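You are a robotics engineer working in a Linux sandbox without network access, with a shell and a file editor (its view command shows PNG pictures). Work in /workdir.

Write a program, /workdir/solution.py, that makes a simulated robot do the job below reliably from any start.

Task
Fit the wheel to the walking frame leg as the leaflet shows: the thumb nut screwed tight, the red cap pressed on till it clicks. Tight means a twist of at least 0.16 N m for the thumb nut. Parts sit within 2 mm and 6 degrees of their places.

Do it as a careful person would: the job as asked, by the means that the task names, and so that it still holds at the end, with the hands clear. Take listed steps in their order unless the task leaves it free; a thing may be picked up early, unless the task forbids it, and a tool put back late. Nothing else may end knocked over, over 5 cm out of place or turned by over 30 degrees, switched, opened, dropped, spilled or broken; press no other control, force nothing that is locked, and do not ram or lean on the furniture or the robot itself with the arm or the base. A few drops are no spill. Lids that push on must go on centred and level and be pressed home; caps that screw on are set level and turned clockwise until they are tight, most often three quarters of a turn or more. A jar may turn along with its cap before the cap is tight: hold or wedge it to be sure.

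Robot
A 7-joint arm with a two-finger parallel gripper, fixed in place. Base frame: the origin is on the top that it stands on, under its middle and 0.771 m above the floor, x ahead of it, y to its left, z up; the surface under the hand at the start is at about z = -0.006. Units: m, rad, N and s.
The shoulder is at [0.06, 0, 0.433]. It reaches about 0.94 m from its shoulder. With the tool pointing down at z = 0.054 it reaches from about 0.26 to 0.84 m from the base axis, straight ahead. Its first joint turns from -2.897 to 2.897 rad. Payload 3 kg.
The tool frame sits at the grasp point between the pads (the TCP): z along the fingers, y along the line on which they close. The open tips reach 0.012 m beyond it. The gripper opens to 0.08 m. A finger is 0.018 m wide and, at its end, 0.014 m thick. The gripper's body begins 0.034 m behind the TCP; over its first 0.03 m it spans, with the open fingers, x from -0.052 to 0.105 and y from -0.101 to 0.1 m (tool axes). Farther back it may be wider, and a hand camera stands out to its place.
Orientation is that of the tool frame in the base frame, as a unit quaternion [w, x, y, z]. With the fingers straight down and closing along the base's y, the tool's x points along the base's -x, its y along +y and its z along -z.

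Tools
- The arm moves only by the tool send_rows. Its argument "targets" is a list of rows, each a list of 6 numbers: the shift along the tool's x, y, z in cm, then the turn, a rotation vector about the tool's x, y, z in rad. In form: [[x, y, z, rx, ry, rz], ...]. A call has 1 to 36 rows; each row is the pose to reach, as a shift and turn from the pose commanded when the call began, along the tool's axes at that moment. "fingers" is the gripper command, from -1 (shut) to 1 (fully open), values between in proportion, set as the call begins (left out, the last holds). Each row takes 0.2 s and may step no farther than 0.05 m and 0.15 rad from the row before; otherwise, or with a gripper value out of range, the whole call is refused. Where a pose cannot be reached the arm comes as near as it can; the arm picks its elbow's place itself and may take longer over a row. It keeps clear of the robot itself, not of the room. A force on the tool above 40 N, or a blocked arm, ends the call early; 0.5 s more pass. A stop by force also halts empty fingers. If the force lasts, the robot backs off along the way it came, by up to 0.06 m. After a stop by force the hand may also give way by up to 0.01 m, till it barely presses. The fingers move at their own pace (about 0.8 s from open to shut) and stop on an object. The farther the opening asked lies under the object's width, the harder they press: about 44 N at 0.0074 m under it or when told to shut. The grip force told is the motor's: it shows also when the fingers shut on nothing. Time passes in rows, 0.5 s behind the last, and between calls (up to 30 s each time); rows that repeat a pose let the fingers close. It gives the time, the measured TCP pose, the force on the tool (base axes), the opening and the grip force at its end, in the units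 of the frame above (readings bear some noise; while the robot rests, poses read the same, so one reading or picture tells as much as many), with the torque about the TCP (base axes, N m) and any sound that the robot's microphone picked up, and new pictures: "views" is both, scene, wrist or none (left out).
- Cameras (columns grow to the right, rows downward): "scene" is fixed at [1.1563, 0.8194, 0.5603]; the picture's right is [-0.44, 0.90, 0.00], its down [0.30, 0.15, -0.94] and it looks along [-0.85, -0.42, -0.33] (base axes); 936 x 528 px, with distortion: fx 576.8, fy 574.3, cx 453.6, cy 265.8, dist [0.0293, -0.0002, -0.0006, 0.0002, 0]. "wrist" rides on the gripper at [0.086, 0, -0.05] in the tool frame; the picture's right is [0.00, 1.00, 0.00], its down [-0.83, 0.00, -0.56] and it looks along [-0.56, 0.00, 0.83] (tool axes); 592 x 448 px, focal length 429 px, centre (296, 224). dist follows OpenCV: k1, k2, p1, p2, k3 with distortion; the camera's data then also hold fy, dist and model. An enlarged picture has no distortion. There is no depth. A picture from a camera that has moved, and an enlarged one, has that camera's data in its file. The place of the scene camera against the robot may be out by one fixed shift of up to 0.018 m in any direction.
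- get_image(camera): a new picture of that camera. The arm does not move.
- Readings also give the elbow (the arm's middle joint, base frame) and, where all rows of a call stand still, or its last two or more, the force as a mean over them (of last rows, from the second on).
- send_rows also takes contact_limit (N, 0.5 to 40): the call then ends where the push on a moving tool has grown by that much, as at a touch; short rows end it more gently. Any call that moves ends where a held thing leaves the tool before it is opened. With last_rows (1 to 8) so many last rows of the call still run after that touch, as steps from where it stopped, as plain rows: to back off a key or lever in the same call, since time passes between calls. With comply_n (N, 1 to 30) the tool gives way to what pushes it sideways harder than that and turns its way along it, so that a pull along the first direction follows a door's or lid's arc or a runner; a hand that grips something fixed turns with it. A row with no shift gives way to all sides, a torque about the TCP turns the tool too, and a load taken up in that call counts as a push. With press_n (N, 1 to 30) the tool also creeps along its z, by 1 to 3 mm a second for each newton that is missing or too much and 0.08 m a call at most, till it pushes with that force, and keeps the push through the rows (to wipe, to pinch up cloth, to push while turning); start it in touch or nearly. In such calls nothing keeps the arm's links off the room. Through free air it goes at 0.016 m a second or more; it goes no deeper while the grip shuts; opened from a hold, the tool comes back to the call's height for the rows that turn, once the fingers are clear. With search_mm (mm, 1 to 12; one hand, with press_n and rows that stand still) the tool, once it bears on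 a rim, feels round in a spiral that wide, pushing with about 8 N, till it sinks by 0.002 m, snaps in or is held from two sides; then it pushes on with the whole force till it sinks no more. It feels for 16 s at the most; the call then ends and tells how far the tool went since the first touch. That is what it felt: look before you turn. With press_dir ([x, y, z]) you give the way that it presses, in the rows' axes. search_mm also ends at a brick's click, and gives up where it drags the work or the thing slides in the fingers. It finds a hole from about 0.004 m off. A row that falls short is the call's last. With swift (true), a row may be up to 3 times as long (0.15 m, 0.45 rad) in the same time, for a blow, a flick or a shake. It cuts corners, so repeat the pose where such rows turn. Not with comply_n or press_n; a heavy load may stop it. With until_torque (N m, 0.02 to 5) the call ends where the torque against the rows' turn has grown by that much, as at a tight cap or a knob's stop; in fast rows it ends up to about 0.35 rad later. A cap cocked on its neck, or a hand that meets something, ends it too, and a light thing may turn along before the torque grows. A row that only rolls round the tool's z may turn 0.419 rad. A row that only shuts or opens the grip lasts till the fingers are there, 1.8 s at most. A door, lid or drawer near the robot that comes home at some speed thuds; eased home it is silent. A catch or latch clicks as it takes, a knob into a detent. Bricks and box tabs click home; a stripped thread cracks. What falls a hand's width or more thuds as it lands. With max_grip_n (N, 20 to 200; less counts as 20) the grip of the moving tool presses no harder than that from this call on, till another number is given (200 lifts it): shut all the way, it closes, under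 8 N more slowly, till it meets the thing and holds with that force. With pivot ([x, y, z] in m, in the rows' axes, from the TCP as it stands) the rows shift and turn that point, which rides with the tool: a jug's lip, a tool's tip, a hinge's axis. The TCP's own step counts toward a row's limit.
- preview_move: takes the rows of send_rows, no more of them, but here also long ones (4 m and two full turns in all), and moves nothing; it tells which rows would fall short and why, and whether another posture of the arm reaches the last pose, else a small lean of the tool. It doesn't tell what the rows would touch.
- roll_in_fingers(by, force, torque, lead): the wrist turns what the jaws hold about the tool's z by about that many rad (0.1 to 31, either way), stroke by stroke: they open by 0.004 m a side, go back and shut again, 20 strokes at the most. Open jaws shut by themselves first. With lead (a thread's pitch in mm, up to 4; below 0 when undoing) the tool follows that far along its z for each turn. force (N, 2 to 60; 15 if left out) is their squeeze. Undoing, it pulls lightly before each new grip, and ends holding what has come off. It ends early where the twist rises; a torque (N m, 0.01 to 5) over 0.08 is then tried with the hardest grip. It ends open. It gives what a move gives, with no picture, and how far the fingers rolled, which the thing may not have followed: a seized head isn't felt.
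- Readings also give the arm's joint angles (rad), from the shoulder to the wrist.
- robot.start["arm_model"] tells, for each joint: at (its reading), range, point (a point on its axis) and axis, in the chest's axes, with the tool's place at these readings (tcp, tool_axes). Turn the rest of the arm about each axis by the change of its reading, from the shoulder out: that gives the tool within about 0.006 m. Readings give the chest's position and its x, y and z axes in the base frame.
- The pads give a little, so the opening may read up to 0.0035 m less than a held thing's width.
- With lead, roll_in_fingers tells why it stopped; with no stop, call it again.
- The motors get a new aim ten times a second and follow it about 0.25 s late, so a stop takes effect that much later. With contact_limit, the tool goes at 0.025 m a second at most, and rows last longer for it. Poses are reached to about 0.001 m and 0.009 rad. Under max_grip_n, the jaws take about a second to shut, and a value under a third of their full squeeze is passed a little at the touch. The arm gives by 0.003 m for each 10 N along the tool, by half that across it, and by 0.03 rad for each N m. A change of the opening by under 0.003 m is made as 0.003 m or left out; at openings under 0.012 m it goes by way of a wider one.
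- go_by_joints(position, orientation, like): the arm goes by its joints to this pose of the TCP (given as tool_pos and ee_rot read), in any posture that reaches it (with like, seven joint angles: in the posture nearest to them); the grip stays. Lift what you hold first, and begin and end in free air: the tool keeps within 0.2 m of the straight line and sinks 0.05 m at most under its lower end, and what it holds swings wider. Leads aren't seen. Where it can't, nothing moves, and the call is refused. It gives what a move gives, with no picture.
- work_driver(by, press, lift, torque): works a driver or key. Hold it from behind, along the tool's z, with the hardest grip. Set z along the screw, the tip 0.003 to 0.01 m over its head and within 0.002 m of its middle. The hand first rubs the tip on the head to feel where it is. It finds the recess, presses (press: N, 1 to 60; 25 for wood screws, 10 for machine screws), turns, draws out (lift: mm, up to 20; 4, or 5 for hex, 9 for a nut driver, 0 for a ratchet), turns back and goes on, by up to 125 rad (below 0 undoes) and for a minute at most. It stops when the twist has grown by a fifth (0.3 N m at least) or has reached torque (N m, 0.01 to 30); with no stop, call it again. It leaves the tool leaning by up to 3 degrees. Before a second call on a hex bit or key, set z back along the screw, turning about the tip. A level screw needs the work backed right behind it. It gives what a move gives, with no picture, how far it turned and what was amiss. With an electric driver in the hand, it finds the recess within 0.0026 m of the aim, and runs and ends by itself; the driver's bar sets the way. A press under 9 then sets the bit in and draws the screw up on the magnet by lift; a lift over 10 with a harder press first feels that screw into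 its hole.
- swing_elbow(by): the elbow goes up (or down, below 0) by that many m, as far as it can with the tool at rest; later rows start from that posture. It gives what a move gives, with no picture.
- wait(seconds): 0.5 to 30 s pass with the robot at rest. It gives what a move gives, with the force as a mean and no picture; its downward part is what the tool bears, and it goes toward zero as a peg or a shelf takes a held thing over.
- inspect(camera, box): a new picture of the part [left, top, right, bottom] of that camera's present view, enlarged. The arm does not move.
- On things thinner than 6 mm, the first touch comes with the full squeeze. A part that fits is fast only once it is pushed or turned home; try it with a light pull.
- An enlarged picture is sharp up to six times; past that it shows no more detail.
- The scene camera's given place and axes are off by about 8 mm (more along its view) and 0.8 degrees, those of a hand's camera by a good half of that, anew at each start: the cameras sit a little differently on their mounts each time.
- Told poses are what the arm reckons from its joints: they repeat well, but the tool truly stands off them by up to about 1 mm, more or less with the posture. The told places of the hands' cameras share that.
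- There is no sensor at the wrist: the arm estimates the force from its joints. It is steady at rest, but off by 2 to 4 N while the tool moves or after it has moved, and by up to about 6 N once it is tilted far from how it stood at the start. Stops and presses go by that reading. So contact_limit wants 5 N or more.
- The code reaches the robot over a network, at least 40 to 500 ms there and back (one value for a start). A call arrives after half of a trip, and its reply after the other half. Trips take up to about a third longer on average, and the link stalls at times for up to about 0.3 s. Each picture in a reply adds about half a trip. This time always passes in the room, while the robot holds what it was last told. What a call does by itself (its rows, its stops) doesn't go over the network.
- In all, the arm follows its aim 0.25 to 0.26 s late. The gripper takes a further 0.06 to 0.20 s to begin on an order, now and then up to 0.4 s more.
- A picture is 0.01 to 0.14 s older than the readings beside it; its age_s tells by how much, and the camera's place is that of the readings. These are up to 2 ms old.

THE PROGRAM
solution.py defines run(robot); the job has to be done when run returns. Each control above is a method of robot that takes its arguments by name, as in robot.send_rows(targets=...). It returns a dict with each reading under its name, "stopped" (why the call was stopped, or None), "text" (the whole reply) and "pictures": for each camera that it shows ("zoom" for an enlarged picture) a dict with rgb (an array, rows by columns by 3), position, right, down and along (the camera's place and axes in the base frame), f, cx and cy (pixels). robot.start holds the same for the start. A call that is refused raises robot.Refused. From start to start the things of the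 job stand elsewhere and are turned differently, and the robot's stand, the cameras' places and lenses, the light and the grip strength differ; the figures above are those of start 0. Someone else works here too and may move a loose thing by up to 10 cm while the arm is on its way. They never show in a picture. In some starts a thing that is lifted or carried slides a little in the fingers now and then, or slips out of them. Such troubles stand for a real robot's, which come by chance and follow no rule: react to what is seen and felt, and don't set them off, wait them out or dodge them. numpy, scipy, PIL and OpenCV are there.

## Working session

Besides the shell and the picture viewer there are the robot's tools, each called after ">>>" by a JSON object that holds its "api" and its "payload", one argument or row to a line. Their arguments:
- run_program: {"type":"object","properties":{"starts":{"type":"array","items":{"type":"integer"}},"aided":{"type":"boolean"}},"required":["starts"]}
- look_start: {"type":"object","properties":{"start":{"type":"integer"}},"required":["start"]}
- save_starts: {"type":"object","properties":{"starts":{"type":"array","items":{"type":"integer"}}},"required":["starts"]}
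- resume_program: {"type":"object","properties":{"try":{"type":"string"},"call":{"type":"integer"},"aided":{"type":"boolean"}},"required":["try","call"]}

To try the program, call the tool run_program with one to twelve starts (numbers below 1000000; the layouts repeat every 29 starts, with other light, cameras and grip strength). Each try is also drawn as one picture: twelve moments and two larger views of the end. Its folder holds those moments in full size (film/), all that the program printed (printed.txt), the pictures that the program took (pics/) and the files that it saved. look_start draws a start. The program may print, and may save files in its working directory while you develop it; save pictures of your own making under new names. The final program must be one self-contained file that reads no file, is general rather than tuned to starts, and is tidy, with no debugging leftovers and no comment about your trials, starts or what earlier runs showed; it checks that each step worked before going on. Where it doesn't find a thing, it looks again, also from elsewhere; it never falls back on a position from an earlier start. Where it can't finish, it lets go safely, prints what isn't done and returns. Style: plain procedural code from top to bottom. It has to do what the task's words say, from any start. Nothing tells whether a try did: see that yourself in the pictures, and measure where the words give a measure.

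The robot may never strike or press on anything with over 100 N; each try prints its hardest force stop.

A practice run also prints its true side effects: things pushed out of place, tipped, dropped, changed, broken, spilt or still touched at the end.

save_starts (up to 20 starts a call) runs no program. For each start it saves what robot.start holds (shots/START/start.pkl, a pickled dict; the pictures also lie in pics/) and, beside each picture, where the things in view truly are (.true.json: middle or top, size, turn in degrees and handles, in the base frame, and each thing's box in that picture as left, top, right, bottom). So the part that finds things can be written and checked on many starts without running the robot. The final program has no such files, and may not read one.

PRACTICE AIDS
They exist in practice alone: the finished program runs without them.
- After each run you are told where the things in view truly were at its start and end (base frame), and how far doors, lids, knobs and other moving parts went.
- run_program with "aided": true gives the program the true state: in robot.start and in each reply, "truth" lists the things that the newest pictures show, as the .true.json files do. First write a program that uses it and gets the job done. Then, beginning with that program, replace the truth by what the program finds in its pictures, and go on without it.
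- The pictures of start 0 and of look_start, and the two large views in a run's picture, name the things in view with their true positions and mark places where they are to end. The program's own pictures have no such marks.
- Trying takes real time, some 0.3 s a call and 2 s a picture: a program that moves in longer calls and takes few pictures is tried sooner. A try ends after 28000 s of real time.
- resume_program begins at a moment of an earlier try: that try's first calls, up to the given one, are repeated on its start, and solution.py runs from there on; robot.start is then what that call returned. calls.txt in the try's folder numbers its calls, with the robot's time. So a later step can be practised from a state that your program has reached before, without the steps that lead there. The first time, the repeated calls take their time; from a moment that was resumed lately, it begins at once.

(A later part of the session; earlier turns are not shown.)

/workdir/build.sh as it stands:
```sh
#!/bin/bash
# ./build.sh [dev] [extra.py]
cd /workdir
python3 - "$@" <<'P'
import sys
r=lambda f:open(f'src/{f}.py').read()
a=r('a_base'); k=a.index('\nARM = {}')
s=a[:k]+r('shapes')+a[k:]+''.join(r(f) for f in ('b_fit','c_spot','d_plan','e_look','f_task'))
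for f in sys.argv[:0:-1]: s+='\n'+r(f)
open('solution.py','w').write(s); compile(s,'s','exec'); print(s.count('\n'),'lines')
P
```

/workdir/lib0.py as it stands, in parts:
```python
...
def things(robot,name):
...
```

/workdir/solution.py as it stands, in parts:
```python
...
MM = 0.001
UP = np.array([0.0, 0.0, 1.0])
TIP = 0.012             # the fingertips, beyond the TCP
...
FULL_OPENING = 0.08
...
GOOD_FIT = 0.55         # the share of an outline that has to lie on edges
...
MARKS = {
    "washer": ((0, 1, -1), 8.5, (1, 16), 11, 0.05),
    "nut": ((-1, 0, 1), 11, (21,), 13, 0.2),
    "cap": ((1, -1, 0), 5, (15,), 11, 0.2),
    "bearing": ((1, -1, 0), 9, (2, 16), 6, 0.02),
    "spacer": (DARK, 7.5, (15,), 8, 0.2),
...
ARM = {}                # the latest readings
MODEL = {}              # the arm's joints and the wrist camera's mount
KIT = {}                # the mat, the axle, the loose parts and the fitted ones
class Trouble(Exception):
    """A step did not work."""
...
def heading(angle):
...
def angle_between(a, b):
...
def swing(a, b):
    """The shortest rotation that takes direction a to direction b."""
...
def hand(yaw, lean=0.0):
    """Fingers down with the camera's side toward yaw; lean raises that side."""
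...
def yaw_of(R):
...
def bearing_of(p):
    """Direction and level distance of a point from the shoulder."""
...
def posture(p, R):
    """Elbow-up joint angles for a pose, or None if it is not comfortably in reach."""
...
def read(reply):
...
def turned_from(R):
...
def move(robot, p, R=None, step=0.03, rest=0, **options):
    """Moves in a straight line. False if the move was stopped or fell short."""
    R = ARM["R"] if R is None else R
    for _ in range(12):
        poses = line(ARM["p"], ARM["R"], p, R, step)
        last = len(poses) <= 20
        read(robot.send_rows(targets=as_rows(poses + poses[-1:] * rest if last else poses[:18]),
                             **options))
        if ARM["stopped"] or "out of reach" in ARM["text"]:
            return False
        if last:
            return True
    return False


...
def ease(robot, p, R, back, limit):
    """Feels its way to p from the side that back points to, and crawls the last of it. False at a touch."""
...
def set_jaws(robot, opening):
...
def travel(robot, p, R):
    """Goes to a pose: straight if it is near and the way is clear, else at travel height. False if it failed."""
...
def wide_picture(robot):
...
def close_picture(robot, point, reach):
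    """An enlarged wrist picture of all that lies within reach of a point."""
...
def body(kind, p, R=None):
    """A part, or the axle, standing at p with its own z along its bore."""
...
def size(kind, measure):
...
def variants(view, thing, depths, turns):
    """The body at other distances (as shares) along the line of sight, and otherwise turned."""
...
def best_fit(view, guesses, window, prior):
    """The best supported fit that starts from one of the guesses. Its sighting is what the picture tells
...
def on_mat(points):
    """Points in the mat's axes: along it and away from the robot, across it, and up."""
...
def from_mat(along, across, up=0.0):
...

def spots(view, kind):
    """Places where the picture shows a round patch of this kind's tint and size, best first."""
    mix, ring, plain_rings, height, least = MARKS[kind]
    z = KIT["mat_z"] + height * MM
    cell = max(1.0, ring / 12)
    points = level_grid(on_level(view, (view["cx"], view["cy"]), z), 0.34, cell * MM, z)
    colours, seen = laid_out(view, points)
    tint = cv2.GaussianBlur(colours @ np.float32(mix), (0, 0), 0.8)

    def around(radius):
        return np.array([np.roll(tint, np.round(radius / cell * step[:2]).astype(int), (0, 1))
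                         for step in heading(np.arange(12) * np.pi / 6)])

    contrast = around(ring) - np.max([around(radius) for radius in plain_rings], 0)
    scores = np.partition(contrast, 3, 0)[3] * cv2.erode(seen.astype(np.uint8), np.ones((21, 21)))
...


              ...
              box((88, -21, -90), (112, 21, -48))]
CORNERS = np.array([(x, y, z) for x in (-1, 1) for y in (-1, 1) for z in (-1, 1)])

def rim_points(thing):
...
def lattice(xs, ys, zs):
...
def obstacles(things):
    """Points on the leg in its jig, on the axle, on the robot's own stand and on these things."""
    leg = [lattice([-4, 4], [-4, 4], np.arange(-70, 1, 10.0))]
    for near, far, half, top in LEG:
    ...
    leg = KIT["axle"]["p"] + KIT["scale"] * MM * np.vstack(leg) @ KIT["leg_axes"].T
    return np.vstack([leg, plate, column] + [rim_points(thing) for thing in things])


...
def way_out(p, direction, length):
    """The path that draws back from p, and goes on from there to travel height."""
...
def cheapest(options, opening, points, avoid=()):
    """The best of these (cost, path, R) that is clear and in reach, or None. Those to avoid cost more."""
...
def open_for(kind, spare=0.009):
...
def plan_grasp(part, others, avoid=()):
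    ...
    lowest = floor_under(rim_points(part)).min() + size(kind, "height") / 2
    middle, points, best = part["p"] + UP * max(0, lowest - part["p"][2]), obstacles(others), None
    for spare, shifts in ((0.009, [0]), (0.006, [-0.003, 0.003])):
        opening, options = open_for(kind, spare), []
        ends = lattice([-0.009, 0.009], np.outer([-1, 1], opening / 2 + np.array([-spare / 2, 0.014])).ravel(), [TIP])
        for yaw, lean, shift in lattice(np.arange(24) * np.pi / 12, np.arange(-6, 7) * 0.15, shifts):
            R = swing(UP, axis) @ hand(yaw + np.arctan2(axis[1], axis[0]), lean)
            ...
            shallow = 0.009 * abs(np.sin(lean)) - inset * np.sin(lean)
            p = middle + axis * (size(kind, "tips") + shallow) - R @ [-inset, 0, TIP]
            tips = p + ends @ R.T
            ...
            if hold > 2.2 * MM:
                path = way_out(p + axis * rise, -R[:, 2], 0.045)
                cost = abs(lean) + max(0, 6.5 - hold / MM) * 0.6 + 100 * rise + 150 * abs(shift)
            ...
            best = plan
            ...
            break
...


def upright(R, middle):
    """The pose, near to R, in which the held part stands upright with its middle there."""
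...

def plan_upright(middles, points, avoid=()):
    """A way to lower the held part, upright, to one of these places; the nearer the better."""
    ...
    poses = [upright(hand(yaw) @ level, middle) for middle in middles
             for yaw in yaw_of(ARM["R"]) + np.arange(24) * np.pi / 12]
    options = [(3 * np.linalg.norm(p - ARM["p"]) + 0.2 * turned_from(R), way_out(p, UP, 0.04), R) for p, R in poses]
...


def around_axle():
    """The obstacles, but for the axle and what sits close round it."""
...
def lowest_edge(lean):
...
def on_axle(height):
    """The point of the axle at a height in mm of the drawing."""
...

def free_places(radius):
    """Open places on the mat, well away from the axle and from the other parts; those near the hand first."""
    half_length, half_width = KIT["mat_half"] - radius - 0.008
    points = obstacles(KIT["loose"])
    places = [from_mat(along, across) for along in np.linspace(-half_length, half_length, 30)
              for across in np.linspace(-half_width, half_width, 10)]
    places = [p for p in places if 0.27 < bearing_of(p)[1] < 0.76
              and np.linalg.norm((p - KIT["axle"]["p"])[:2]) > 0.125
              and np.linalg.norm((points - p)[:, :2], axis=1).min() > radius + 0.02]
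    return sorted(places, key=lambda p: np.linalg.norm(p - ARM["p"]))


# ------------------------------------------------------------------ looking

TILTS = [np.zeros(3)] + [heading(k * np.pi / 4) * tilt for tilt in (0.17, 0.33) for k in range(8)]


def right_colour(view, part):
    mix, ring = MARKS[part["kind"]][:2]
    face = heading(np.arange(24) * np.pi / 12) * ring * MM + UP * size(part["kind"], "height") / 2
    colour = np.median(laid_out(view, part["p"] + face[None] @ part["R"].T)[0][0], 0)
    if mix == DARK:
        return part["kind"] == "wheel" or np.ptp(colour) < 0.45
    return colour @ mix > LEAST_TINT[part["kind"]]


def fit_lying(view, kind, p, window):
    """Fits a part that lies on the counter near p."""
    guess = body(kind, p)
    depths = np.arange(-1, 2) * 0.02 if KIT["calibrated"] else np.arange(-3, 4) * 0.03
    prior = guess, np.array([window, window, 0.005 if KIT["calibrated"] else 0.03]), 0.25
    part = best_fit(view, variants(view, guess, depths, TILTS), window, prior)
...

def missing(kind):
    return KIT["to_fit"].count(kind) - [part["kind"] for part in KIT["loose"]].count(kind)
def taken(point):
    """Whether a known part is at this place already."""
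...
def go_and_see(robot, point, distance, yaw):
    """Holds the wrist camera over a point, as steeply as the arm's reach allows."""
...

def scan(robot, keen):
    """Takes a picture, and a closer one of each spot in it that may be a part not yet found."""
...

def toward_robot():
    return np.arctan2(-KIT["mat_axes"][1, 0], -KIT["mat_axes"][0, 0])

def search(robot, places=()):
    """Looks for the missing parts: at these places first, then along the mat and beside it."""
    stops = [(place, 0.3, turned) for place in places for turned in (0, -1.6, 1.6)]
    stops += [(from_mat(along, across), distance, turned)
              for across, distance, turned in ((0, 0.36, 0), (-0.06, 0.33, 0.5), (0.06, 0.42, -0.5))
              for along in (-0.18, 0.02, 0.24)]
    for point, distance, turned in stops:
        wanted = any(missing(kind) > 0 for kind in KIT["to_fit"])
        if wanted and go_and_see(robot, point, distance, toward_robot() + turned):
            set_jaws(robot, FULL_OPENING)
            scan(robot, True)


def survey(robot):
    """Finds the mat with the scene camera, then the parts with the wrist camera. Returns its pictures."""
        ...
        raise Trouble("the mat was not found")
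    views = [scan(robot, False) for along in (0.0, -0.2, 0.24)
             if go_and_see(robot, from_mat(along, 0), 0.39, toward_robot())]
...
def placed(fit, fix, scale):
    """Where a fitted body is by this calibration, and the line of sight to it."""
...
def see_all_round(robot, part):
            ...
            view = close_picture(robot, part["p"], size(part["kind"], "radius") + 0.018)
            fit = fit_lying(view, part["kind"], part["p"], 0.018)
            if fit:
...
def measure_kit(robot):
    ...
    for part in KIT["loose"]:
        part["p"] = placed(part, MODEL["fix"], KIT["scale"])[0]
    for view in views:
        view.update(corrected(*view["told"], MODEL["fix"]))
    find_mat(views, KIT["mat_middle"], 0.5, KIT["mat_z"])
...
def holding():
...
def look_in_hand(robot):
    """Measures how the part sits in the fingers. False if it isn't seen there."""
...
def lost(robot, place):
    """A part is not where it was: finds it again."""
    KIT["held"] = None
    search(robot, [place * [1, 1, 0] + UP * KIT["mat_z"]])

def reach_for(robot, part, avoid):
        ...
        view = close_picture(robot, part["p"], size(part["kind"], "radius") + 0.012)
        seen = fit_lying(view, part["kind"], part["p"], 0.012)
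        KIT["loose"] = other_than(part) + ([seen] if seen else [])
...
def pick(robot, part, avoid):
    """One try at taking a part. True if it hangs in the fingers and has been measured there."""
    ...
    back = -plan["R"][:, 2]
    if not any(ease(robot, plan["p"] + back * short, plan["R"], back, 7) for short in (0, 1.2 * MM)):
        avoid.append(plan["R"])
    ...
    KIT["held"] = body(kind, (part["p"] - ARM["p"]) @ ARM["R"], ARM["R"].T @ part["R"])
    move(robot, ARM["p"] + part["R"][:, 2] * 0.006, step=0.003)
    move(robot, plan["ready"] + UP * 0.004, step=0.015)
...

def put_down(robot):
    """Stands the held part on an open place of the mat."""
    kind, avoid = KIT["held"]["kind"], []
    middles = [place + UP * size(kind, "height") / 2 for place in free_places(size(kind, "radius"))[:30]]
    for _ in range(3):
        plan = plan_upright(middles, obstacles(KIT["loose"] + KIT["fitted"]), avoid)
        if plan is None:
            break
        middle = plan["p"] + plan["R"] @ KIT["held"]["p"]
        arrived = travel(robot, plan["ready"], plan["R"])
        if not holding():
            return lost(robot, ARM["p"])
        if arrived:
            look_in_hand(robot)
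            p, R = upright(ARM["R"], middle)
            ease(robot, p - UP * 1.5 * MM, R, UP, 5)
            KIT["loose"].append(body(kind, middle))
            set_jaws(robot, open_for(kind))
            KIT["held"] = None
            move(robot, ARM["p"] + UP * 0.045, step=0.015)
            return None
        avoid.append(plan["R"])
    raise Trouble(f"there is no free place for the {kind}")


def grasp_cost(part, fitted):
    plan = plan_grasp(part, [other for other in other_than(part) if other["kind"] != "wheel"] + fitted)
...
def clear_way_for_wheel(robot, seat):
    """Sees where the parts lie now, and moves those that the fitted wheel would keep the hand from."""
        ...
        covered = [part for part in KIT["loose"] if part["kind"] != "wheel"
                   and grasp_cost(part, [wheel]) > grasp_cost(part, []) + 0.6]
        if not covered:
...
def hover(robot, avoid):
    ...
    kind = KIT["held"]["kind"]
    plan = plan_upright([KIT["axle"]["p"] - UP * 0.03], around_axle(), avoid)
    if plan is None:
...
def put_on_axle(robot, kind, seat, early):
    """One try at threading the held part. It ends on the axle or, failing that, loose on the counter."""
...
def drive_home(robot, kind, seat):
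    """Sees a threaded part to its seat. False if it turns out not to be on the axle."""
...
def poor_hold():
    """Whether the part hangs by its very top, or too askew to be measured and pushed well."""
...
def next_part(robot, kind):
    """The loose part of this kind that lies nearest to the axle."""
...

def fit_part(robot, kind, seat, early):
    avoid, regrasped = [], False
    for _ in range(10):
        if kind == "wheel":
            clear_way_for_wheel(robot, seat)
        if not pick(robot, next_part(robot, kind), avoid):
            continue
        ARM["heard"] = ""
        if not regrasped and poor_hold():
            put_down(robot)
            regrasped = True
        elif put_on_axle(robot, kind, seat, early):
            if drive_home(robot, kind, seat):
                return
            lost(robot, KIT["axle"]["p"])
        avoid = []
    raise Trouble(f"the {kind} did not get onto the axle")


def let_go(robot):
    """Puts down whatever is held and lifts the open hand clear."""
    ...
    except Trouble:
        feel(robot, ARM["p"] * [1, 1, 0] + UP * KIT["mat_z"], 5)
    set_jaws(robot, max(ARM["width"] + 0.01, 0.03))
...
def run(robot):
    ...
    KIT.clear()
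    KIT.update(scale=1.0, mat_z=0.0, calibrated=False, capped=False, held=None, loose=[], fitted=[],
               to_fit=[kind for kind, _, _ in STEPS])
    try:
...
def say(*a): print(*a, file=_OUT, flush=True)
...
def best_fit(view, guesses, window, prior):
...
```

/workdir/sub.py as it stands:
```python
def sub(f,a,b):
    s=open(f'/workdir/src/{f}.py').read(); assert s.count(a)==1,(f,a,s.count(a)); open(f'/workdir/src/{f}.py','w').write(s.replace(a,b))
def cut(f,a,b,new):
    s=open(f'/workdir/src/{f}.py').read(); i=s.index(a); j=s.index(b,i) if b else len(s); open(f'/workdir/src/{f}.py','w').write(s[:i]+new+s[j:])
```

View /tmp/s1.png

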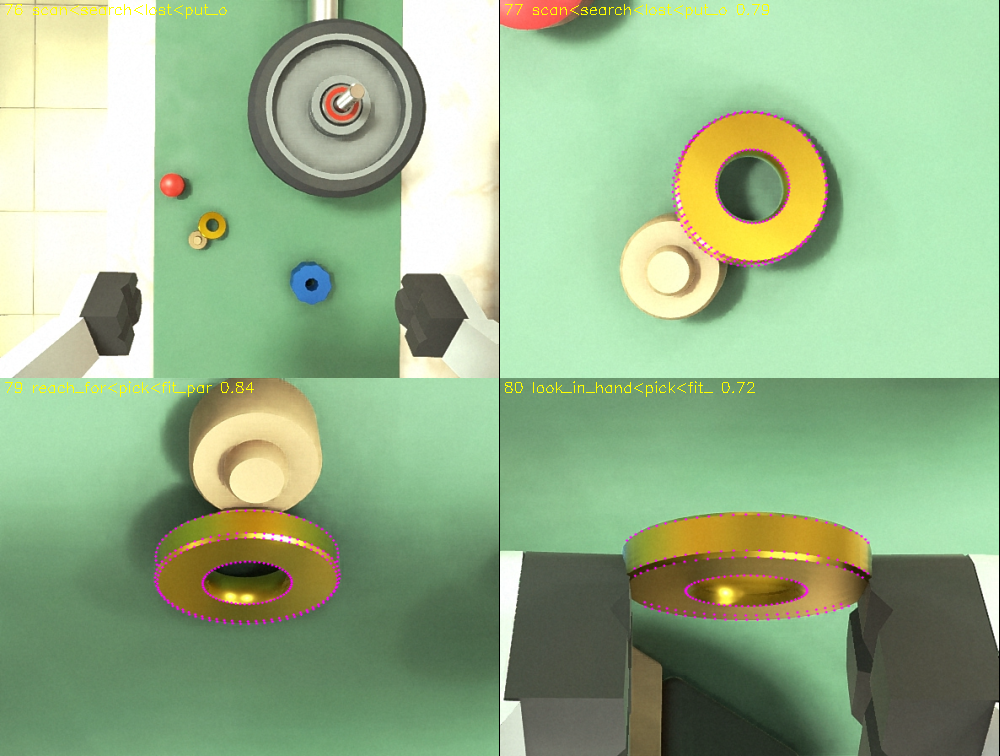

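View /tmp/s.png

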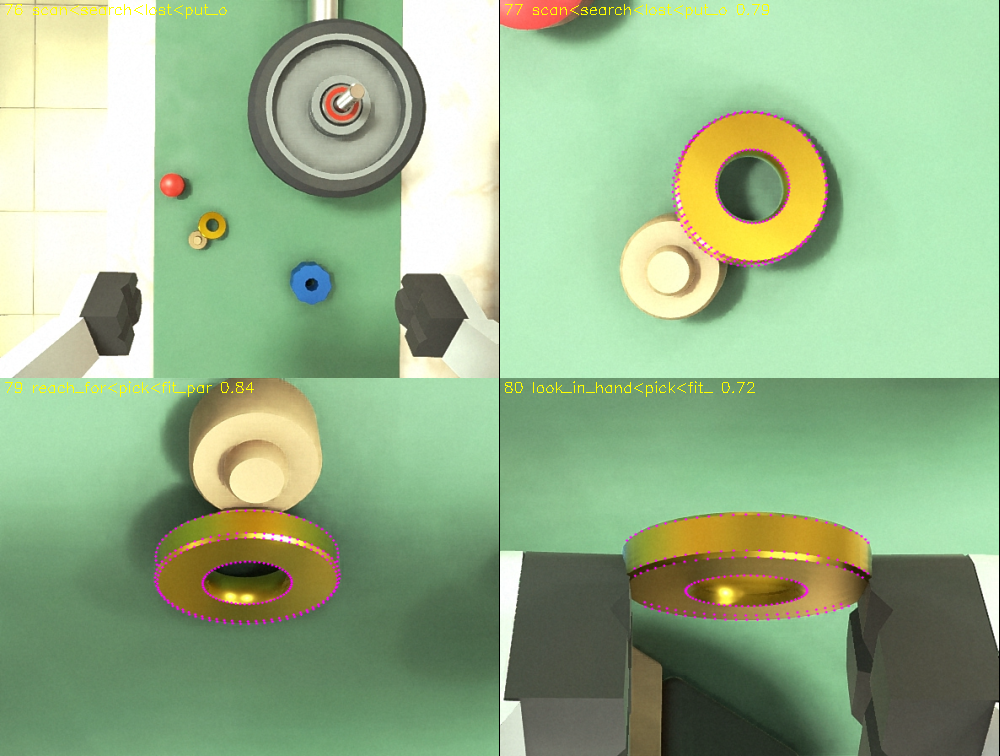

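```bash
cd /workdir && cat > /tmp/ed.py <<'E'
exec(open('/workdir/sub.py').read())
# --- peg
sub('d_plan','''    """Points on the leg in its jig, on the axle, on the robot's own stand and on these things."""''',
 '''    """Points on the leg in its jig, on the axle, on the washer's peg, on the robot's stand and on these things."""''')
sub('d_plan','''    return np.vstack([leg, plate, column] + [rim_points(thing) for thing in things])''',
'''    pegs = [peg + 0.0065 * heading(np.arange(8) * np.pi / 4) for peg in KIT["pegs"]]
    return np.vstack([leg, plate, column] + pegs + [rim_points(thing) for thing in things])''')
sub('e_look','''        part["p"] = placed(part, MODEL["fix"], KIT["scale"])[0]
''','''        part["p"] = placed(part, MODEL["fix"], KIT["scale"])[0]
    KIT["pegs"] = [part["p"] for part in KIT["loose"] if part["kind"] == "washer"]
''')
sub('f_task','loose=[], fitted=[],\n','loose=[], fitted=[], pegs=[],\n')
# --- grasp of a tumbled part
sub('d_plan','''    middle, points, best = part["p"] + UP * max(0, lowest - part["p"][2]), obstacles(others), None
''','''    middle, points, best = part["p"] + UP * max(0, lowest - part["p"][2]), obstacles(others), None
    leans, reach = (np.arange(-6, 7) * 0.15, TIP) if axis[2] > 0.6 else (np.arange(-9, 10) * 0.15, TIP - 0.004)
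''')
sub('d_plan','lattice(np.arange(24) * np.pi / 12, np.arange(-6, 7) * 0.15, shifts)','lattice(np.arange(24) * np.pi / 12, leans, shifts)')
sub('d_plan','- R @ [-inset, 0, TIP]','- R @ [-inset, 0, reach]')
sub('d_plan','way_out(p + axis * rise,','way_out(p + UP * rise,')
sub('f_task','ARM["p"] + part["R"][:, 2] * 0.006','ARM["p"] + UP * 0.006')
sub('f_task','for short in (0, 1.2 * MM)','for short in (0, MM, 2 * MM)')
# --- putting down
cut('d_plan','def plan_upright','def around_axle','''def plan_threading(avoid):
    """A way to lower the held part, upright, onto the axle."""
    level = swing(KIT["held"]["R"][:, 2], -UP)
    poses = [upright(hand(yaw) @ level, on_axle(-30)) for yaw in yaw_of(ARM["R"]) + ALL_ROUND]
    options = [(0.2 * turned_from(R), way_out(p, UP, 0.04), R) for p, R in poses]
    return cheapest(options, open_for(KIT["held"]["kind"]), around_axle(), avoid)


''')
sub('f_task','plan_upright([KIT["axle"]["p"] - UP * 0.03], around_axle(), avoid)','plan_threading(avoid)')
sub('d_plan','CORNERS = np.array','ALL_ROUND = np.arange(24) * np.pi / 12\nCORNERS = np.array')
sub('d_plan','lattice(np.arange(24) * np.pi / 12, leans','lattice(ALL_ROUND, leans')
sub('d_plan','yaw_of(ARM["R"]) + np.arange(24) * np.pi / 12]','yaw_of(ARM["R"]) + ALL_ROUND]')
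sub('e_look','heading(np.arange(24) * np.pi / 12)','heading(ALL_ROUND)')
cut('d_plan','def free_places',None,'''def free_places(radius):
    """Open places on the mat with their costs, best first: near the hand, and with room to take a part again."""
    half_length, half_width = KIT["mat_half"] - radius - 0.008
    points, places = obstacles(KIT["loose"]), []
    for along, across, _ in lattice(np.linspace(-1, 1, 30) * half_length, np.linspace(-1, 1, 10) * half_width, [0]):
        p = from_mat(along, across)
        from_robot, from_axle = bearing_of(p)[1], np.linalg.norm((p - KIT["axle"]["p"])[:2])
        room = np.linalg.norm((points - p)[:, :2], axis=1).min() - radius
        if 0.27 < from_robot < 0.76 and from_axle > 0.125 and room > 0.02:
            cramped = 30 * max(0, 0.15 - from_axle) + 10 * max(0, 0.3 - from_robot) + 10 * max(0, 0.035 - room)
            places.append((3 * np.linalg.norm(p - ARM["p"]) + 2 * abs(across) + cramped, p))
    return sorted(places, key=lambda place: place[0])


def resting(place, yaw):
    """The pose in which the held part meets the mat at a place, as upright as the hand's bulk allows."""
    kind, middle, axis = KIT["held"]["kind"], KIT["held"]["p"], KIT["held"]["R"][:, 2]
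    lean = np.clip(np.arctan2(axis[0], -axis[2]), -0.38, 0.75)
    R = hand(yaw, lean)
    tilt = angle_between(R @ axis, UP)
    p = place + UP * (size(kind, "radius") * np.sin(tilt) + size(kind, "height") / 2 * np.cos(tilt)) - R @ middle
    return p + UP * max(0, (place - p - R @ lowest_edge(lean))[2]), R


def plan_put_down(avoid):
    kind, options = KIT["held"]["kind"], []
    for cost, place in free_places(size(kind, "radius"))[:30]:
        for p, R in [resting(place, yaw) for yaw in yaw_of(ARM["R"]) + ALL_ROUND]:
            options.append((cost + 0.2 * turned_from(R), way_out(p, UP, 0.04), R))
    return cheapest(options, open_for(kind), obstacles(KIT["loose"] + KIT["fitted"]), avoid)
''')
cut('f_task','def put_down','def grasp_cost','''def put_down(robot):
    """Stands the held part on an open place of the mat."""
    kind, avoid = KIT["held"]["kind"], []
    for _ in range(3):
        plan = plan_put_down(avoid)
        if plan is None:
            break
        place = on_counter(plan["p"] + plan["R"] @ KIT["held"]["p"])
        arrived = travel(robot, plan["ready"], plan["R"])
        if not holding():
            lost(robot, ARM["p"])
            return
        if arrived:
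            look_in_hand(robot)
            p, R = resting(place, yaw_of(ARM["R"]))
            ease(robot, p - UP * 1.5 * MM, R, UP, 5)
            KIT["loose"].append(body(kind, place + UP * size(kind, "height") / 2))
            set_jaws(robot, open_for(kind))
            KIT["held"] = None
            move(robot, ARM["p"] + UP * 0.045, step=0.015)
            return
        avoid.append(plan["R"])
    raise Trouble(f"there is no free place for the {kind}")


''')
sub('c_spot','def spots(view','''def on_counter(p):
    """The point under p at the mat's level."""
    return p * [1, 1, 0] + UP * KIT["mat_z"]


def spots(view''')
sub('f_task','[place * [1, 1, 0] + UP * KIT["mat_z"]]','[on_counter(place)]')
sub('f_task','ARM["p"] * [1, 1, 0] + UP * KIT["mat_z"]','on_counter(ARM["p"])')
sub('f_task','''    for _ in range(12):
        covered''','''    for attempt in range(12):
        covered''')
sub('f_task','grasp_cost(part, []) + 0.6]','grasp_cost(part, []) + 0.6 + 0.1 * attempt]')
cut('f_task','def fit_part','def let_go','''def fit_part(robot, kind, seat, early):
    """Takes a part, anew if it hangs badly, threads it onto the axle and sees it home."""
    avoid, regrasps = [], 0
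    for _ in range(14):
        if kind == "wheel":
            clear_way_for_wheel(robot, seat)
        if not pick(robot, next_part(robot, kind), avoid):
            continue
        ARM["heard"], avoid = "", []
        regrasps = regrasps + 1 if poor_hold() and regrasps < 2 else 0
        if regrasps:
            put_down(robot)
        elif put_on_axle(robot, kind, seat, early):
            if drive_home(robot, kind, seat):
                return
            lost(robot, KIT["axle"]["p"])
    raise Trouble(f"the {kind} did not get onto the axle")


''')
# --- looking
sub('e_look','for k in range(8)]\n','for k in range(8)]\nTUMBLES = [heading(k * np.pi / 8) * tilt for tilt in (0.55, 0.85, 1.2, np.pi / 2) for k in range(16)]\n')
cut('e_look','def fit_lying','def missing','''def levelled(part):
    """The part as lying flat, unless it is plainly tilted."""
    return {**part, "R": np.eye(3)} if part["R"][2, 2] > 0.96 else part


def fit_lying(view, part, window):
    """Fits a part that lies about as given."""
    guess = levelled(part)
    depths = np.arange(-1, 2) * 0.02 if KIT["calibrated"] else np.arange(-3, 4) * 0.03
    prior = guess, np.array([window, window, 0.005 if KIT["calibrated"] else 0.03]), 0.25
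    fit = best_fit(view, variants(view, guess, depths, TILTS), window, prior)
    return fit if fit["support"] > GOOD_FIT else None


def fit_fallen(view, part, window):
    """Fits a part that has landed on its side, against something or on top of it."""
    guesses = variants(view, part, [-0.03, 0], TUMBLES) + variants(view, part, np.arange(-9, 1) * 0.03, TILTS)
    fit = best_fit(view, guesses, window, (part, 0.1, 3.0))
    return fit if fit["support"] > GOOD_FIT + 0.1 else None


''')
cut('e_look','def scan(','def toward_robot','''def scan(robot, effort):
    """Takes a picture, and a closer one of each spot in it that may be a part not yet found.
    From an effort of one on faint spots count too, and from two on parts that don't lie flat."""
    view = wide_picture(robot)
    for kind in [kind for kind in MARKS if missing(kind) > 0]:
        spotted = [point for score, point in spots(view, kind) if effort or score > 2 * MARKS[kind][-1]]
        for point in [point for point in spotted if not taken(point)][:4 if effort else 2]:
            if missing(kind) > 0 and not taken(point):
                close = close_picture(robot, point, size(kind, "radius") + 0.016)
                guess = body(kind, point - UP * size(kind, "height") * 0.3)
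                part = fit_lying(close, guess, 0.008) or (effort > 1 and fit_fallen(close, guess, 0.008))
                if part and right_colour(close, part) and not taken(part["p"]):
                    KIT["loose"].append(levelled(part))
    return view


''')
cut('e_look','def search(','def survey','''def search(robot, places=()):
    """Looks for the missing parts, at these places and along the mat, in rounds from other sides."""
    for effort, across, distance, turned in ((1, 0.0, 0.36, 0.0), (2, -0.06, 0.33, 0.5), (2, 0.06, 0.42, -0.5)):
        stops = [(place, 0.3, angle) for place in places for angle in (turned, turned + 1.6 * np.sign(across - 0.01))]
        stops += [(from_mat(along, across), distance, turned) for along in (-0.18, 0.02, 0.24)]
        for point, height, angle in stops:
            wanted = any(missing(kind) > 0 for kind in KIT["to_fit"])
            if wanted and go_and_see(robot, point, height, toward_robot() + angle):
                set_jaws(robot, FULL_OPENING)
                scan(robot, effort)


''')
sub('e_look','scan(robot, False)','scan(robot, 0)')
sub('e_look','fit_lying(view, part["kind"], part["p"], 0.018)','fit_lying(view, part, 0.018)')
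sub('f_task','fit_lying(view, part["kind"], part["p"], 0.012)','fit_lying(view, part, 0.012)')
sub('shapes','"nut": ((-1, 0, 1), 11,','"nut": ((-1, 0, 1), 8.5,')
E
python3 /tmp/ed.py && cat > src/x_tumble.py <<'E'


# ---- practice harness: lays parts on their sides / in odd places, then lets the normal logic go on
def _tip_over(robot, kind):
    part = next_part(robot, kind)
    for _ in range(4):
        if pick(robot, next_part(robot, kind), []): break
    place = [p for c, p in free_places(0.02) if abs(on_mat(p)[1]) < 0.05 and on_mat(p)[0] > 0][0]
    for yaw in toward_robot() + np.array([0, .4, -.4, .8, -.8]):
        R = hand(yaw + np.pi, 1.45)
        p = place + UP * 0.062
        if posture(p, R) is not None: break
    say('TIP', kind, place, posture(p, R))
    travel(robot, place + UP * 0.16, hand(toward_robot() + 1.57))
    R = hand(toward_robot() - 1.57, 1.45)
    travel(robot, place + UP * 0.16, hand(toward_robot() - 1.57))
    move(robot, place + UP * 0.16, R)
    move(robot, place + UP * 0.058, R, step=0.01, contact_limit=10)
    set_jaws(robot, open_for(kind))
    move(robot, place + UP * 0.17, R)
    move(robot, place + UP * 0.17, hand(toward_robot() - 1.57))
    lost(robot, place)

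def _drop_at(robot, kind, point):
    for _ in range(4):
        if pick(robot, next_part(robot, kind), []): break
    say('DROP', kind, point)
    R = hand(toward_robot() + 1.57 * (abs(np.cos(_ANGLE)) < 0.7))
    travel(robot, on_counter(point) + UP * 0.165, R)
    move(robot, point - R @ KIT['held']['p'], R, step=0.01, contact_limit=10)
    set_jaws(robot, open_for(kind))
    move(robot, on_counter(point) + UP * 0.17, R)
    lost(robot, point)

_fit_part = fit_part
_RNG = None
def fit_part(robot, kind, seat, early):
    global _RNG, _ANGLE
    if _RNG is None: _RNG = np.random.default_rng(int(abs(KIT['axle']['p'][0]) * 1e7) % 100000)
    _ANGLE = _RNG.integers(4) * np.pi / 2
    mode = _RNG.random()
    dish = KIT['axle']['p'] + KIT['mat_axes'] @ heading(_ANGLE) * 0.036 - UP * 0.012
    if kind == 'spacer' or (kind in ('nut', 'cap') and mode < 0.7): _tip_over(robot, kind)
    elif kind == 'washer' and mode < 0.7: _drop_at(robot, kind, KIT['pegs'][0] + heading(_RNG.random() * 6.28) * _RNG.uniform(0.006, 0.022) + UP * 0.04)
    elif kind in ('washer', 'nut', 'cap') or (kind == 'bearing' and seat > -50 and mode < 0.3): _drop_at(robot, kind, dish)
    return _fit_part(robot, kind, seat, early)
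E
./build.sh x_tumble dev; tail -60 solution.py | head -8
```

```text
1559 lines
    lite = lambda t: {k: v for k, v in t.items() if k != 'view'}
    r = _plan_grasp(part, others, avoid)
    _PLANS.append(dict(part=lite(part), others=[lite(o) for o in others], avoid=list(avoid), arm=dict(ARM), result=r, pic=len(_LOG), who=_who()))
    return r
_run = run
def run(robot):
    try:
        _TRUTH['start'] = robot.start.get('truth')
```

>>> {"api": "run_program", "payload": {
  "starts": [0,1,2,5],
  "aided": true
}}

```text
start 0: the program ran to its end; ended at 831 s after 467 calls; force stops 0; side effects: none; picture: runs/022_start0/film.png
truly, at the start (base frame, m): walking frame leg middle [0.19, 0.33, 0.051], turned 51.0 degrees; axle spacer middle [0.328, 0.276, 0.002], turned 38.0 degrees; ball bearing middle [0.259, 0.263, 0.002], turned -92.0 degrees; frame wheel middle [0.443, 0.624, 0.015], turned -35.0 degrees; ball bearing middle [0.3, 0.232, 0.0], turned 43.0 degrees; thick washer middle [0.408, 0.441, 0.007], turned 51.0 degrees; thumb nut middle [0.393, 0.366, 0.005], turned 123.0 degrees; axle cap middle [0.49, 0.504, 0.005], turned -29.0 degrees; crusher lever middle [0.142, 0.571, 0.138], turned to 80.0 degrees (shut 0.0, open 80.0); wheel jig middle [0.297, 0.41, 0.007], turned 51.0 degrees; tablet crusher middle [0.188, 0.628, 0.027], turned 141.0 degrees; left hearing aid middle [0.0, 0.507, 0.003], turned 51.0 degrees; hearing aid dish middle [0.014, 0.525, 0.001], turned 51.0 degrees
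truly, at the end (base frame, m): walking frame leg middle [0.188, 0.328, 0.051], turned 51.0 degrees; frame wheel middle [0.27, 0.428, 0.056], turned -41.0 degrees; ball bearing middle [0.271, 0.428, 0.072], turned 41.0 degrees; thumb nut middle [0.27, 0.428, 0.088], turned 130.0 degrees; axle cap middle [0.27, 0.428, 0.103], turned -84.0 degrees; crusher lever middle [0.142, 0.571, 0.138], turned to 80.0 degrees (shut 0.0, open 80.0); wheel jig middle [0.297, 0.41, 0.007], turned 51.0 degrees; tablet crusher middle [0.188, 0.628, 0.027], turned 141.0 degrees; hearing aid dish middle [0.014, 0.525, 0.001], turned 51.0 degrees; left hearing aid middle [0.0, 0.507, 0.003], turned 51.0 degrees; tablet middle [0.361, 0.713, 0.001], turned 141.0 degrees; tablet middle [0.33, 0.738, 0.001], turned 141.0 degrees; comb middle [-0.033, 0.357, -0.003], turned 49.0 degrees; sunday lid middle [0.229, 0.77, 0.018], turned to -0.0 degrees (shut 0.0, open 115.0); tablet middle [0.39, 0.747, 0.001], turned 141.0 degrees; rechargeable battery middle [0.014, 0.667, 0.019], turned 141.0 degrees
truly, parts that move: crusher lever turns from 0 (shut) to 80 (open) degrees: 80 at the start, 80 to 80 on the way, 80 at the end; sunday lid turns from 0 (shut) to 115 (open) degrees: -0 at the start, -0 to -0 on the way, -0 at the end; top hearing drawer slides from 0 (shut) to 380 (open) mm: 47 at the start, 47 to 47 on the way, 47 at the end; saturday lid turns from 0 (shut) to 115 (open) degrees: -0 at the start, -0 to -0 on the way, -0 at the end; top tablet drawer slides from 0 (shut) to 380 (open) mm: 59.3 at the start, 59.3 to 59.3 on the way, 59.3 at the end; friday lid turns from 0 (shut) to 115 (open) degrees: -0 at the start, -0 to -0 on the way, -0 at the end; thursday lid turns from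 0 (shut) to 115 (open) degrees: -0 at the start, -0 to -0 on the way, -0 at the end; wednesday lid turns from 0 (shut) to 115 (open) degrees: -0 at the start, -0 to -0 on the way, -0 at the end
Done: the wheel is fitted, the nut is tight and the cap has clicked on.

start 1: the program ran to its end; ended at 375 s after 294 calls; force stops 0; side effects: none; picture: runs/022_start1/film.png
truly, at the start (base frame, m): walking frame leg middle [0.394, 0.029, 0.05], turned -4.0 degrees; axle spacer middle [0.496, -0.094, 0.001], turned -55.0 degrees; ball bearing middle [0.341, -0.082, -0.001], turned 161.0 degrees; frame wheel middle [0.782, -0.003, 0.013], turned 8.0 degrees; ball bearing middle [0.287, -0.06, -0.001], turned -4.0 degrees; thick washer middle [0.615, -0.09, 0.005], turned -4.0 degrees; thumb nut middle [0.614, -0.001, 0.003], turned 162.0 degrees; axle cap middle [0.674, -0.122, 0.003], turned 122.0 degrees; crusher lever middle [0.567, 0.204, 0.136], turned to 80.0 degrees (shut 0.0, open 80.0); right hearing aid middle [0.48, 0.281, 0.001], turned -4.0 degrees; hearing aid dish middle [0.457, 0.283, -0.001], turned -4.0 degrees; rechargeable battery middle [0.573, 0.364, 0.017], turned 86.0 degrees; tablet crusher middle [0.641, 0.199, 0.025], turned 86.0 degrees; hearing aid dryer start button middle [0.542, 0.434, 0.05], slid to -0.0 (shut 0.0, open 0.003); rechargeable battery middle [0.603, 0.362, 0.017], turned 86.0 degrees; hearing aid dryer lid middle [0.513, 0.496, 0.053], turned to -0.0 degrees (shut 0.0, open 105.0)
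truly, at the end (base frame, m): walking frame leg middle [0.394, 0.029, 0.05], turned -4.0 degrees; ball bearing middle [0.526, 0.018, 0.04], turned 155.0 degrees; frame wheel middle [0.526, 0.019, 0.055], turned 8.0 degrees; ball bearing middle [0.526, 0.019, 0.071], turned -4.0 degrees; thick washer middle [0.524, -0.016, 0.065], turned -20.0 degrees; thumb nut middle [0.614, -0.001, 0.003], turned 162.0 degrees; axle cap middle [0.674, -0.122, 0.003], turned 122.0 degrees; crusher lever middle [0.567, 0.204, 0.136], turned to 80.0 degrees (shut 0.0, open 80.0); wheel jig middle [0.524, -0.015, 0.005], turned -4.0 degrees; tablet crusher middle [0.641, 0.199, 0.025], turned 86.0 degrees; tablet middle [0.809, 0.105, -0.002], turned 86.0 degrees; tablet middle [0.812, 0.145, -0.002], turned 86.0 degrees; right hearing aid middle [0.48, 0.281, 0.001], turned -4.0 degrees; hearing aid dish middle [0.457, 0.283, -0.001], turned -4.0 degrees; tablet middle [0.854, 0.102, -0.002], turned 86.0 degrees; sunday lid middle [0.781, 0.246, 0.015], turned to -0.0 degrees (shut 0.0, open 115.0)
truly, parts that move: crusher lever turns from 0 (shut) to 80 (open) degrees: 80 at the start, 80 to 80 on the way, 80 at the end; hearing aid dryer start button slides from 0 (shut) to 3 (open) mm: -0 at the start, -0 to -0 on the way, -0 at the end; hearing aid dryer lid turns from 0 (shut) to 105 (open) degrees: -0 at the start, -0 to -0 on the way, -0 at the end; top hearing drawer slides from 0 (shut) to 380 (open) mm: 47 at the start, 47 to 47 on the way, 47 at the end; top tablet drawer slides from 0 (shut) to 380 (open) mm: 28.5 at the start, 28.5 to 28.5 on the way, 28.5 at the end; monday lid turns from 0 (shut) to 115 (open) degrees: -0 at the start, -0 to -0 on the way, -0 at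 the end; sunday lid turns from 0 (shut) to 115 (open) degrees: -0 at the start, -0 to -0 on the way, -0 at the end
Not done: the hand finds no room to take the washer. Still to fit: washer, nut, cap.

start 2: the program ran to its end; ended at 344 s after 271 calls; force stops 0; side effects: none; picture: runs/022_start2/film.png
truly, at the start (base frame, m): walking frame leg middle [0.03, 0.406, 0.05], turned 75.0 degrees; axle spacer middle [0.154, 0.519, 0.001], turned -173.0 degrees; ball bearing middle [0.116, 0.35, -0.001], turned 75.0 degrees; frame wheel middle [0.219, 0.793, 0.013], turned -23.0 degrees; ball bearing middle [0.154, 0.327, -0.001], turned 108.0 degrees; thick washer middle [0.187, 0.603, 0.005], turned 75.0 degrees; thumb nut middle [0.145, 0.68, 0.003], turned 6.0 degrees; axle cap middle [0.047, 0.718, 0.002], turned -152.0 degrees; wheel jig middle [0.096, 0.526, 0.005], turned 75.0 degrees
truly, at the end (base frame, m): walking frame leg middle [0.03, 0.404, 0.05], turned 75.0 degrees; axle spacer middle [0.063, 0.533, 0.03], turned 15.0 degrees; ball bearing middle [0.063, 0.533, 0.04], turned 72.0 degrees; frame wheel middle [0.063, 0.533, 0.055], turned -23.0 degrees; ball bearing middle [0.03, 0.542, 0.067], turned 168.0 degrees; thick washer middle [0.187, 0.603, 0.005], turned 75.0 degrees; thumb nut middle [0.145, 0.68, 0.003], turned 6.0 degrees; axle cap middle [0.047, 0.718, 0.002], turned -152.0 degrees; crusher lever middle [-0.112, 0.608, 0.135], turned to 80.0 degrees (shut 0.0, open 80.0); wheel jig middle [0.096, 0.526, 0.005], turned 75.0 degrees; tablet crusher middle [-0.094, 0.679, 0.024], turned 165.0 degrees; hearing aid dish middle [-0.209, 0.512, -0.002], turned 75.0 degrees; tablet middle [0.028, 0.828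, -0.002], turned 165.0 degrees; tablet middle [-0.011, 0.838, -0.002], turned 165.0 degrees; sunday lid middle [-0.116, 0.825, 0.015], turned to -0.0 degrees (shut 0.0, open 115.0); rechargeable battery middle [-0.269, 0.641, 0.016], turned 165.0 degrees
truly, parts that move: crusher lever turns from 0 (shut) to 80 (open) degrees: 80 at the start, 80 to 80 on the way, 80 at the end; sunday lid turns from 0 (shut) to 115 (open) degrees: -0 at the start, -0 to -0 on the way, -0 at the end; top hearing drawer slides from 0 (shut) to 380 (open) mm: 0 at the start, 0 to 0 on the way, 0 at the end; top tablet drawer slides from 0 (shut) to 380 (open) mm: 0 at the start, 0 to 0 on the way, 0 at the end
Not done: the hand finds no room to take the bearing. Still to fit: bearing, washer, nut, cap.

start 5: the program ran to its end; ended at 423 s after 253 calls; force stops 0; side effects: none; picture: runs/022_start5/film.png
truly, at the start (base frame, m): walking frame leg middle [0.121, -0.385, 0.052], turned -82.0 degrees; axle spacer middle [0.005, -0.504, 0.002], turned -80.0 degrees; ball bearing middle [0.017, -0.399, 0.0], turned 108.0 degrees; frame wheel middle [0.096, -0.768, 0.014], turned -96.0 degrees; ball bearing middle [0.011, -0.299, 0.0], turned -82.0 degrees; thick washer middle [0.05, -0.629, 0.006], turned -82.0 degrees; thumb nut middle [0.005, -0.567, 0.004], turned 156.0 degrees; axle cap middle [0.142, -0.592, 0.004], turned 26.0 degrees; wheel jig middle [0.105, -0.523, 0.006], turned -82.0 degrees
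truly, at the end (base frame, m): walking frame leg middle [0.12, -0.383, 0.052], turned -83.0 degrees; ball bearing middle [0.137, -0.516, 0.041], turned 106.0 degrees; frame wheel middle [0.137, -0.515, 0.057], turned -96.0 degrees; ball bearing middle [0.141, -0.548, 0.068], turned -106.0 degrees; thick washer middle [0.05, -0.629, 0.006], turned -82.0 degrees; thumb nut middle [0.005, -0.567, 0.004], turned 156.0 degrees; axle cap middle [0.154, -0.674, 0.004], turned 26.0 degrees; crusher lever middle [0.328, -0.52, 0.136], turned to 80.0 degrees (shut 0.0, open 80.0); wheel jig middle [0.105, -0.523, 0.006], turned -82.0 degrees; tablet crusher middle [0.338, -0.592, 0.025], turned 8.0 degrees; tablet middle [0.282, -0.776, -0.001], turned 8.0 degrees; tablet middle [0.322, -0.771, -0.001], turned 8.0 degrees; tablet middle [0.288, -0.821, -0.001], turned 8.0 degrees; sunday lid middle [0.414, -0.719, 0.016], turned to -0.0 degrees (shut 0.0, open 115.0); tablet counting tray middle [0.308, -0.818, -0.003], turned -82.0 degrees; tablet middle [0.328, -0.816, -0.001], turned 8.0 degrees
truly, parts that move: crusher lever turns from 0 (shut) to 80 (open) degrees: 80 at the start, 80 to 80 on the way, 80 at the end; sunday lid turns from 0 (shut) to 115 (open) degrees: -0 at the start, -0 to -0 on the way, -0 at the end; top hearing drawer slides from 0 (shut) to 380 (open) mm: 0 at the start, 0 to 0 on the way, 0 at the end; top tablet drawer slides from 0 (shut) to 380 (open) mm: 0 at the start, 0 to 0 on the way, 0 at the end; middle tablet drawer slides from 0 (shut) to 380 (open) mm: 0 at the start, 0 to 0 on the way, 0 at the end
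Not done: the hand finds no room to take the bearing. Still to fit: bearing, washer, nut, cap.
```

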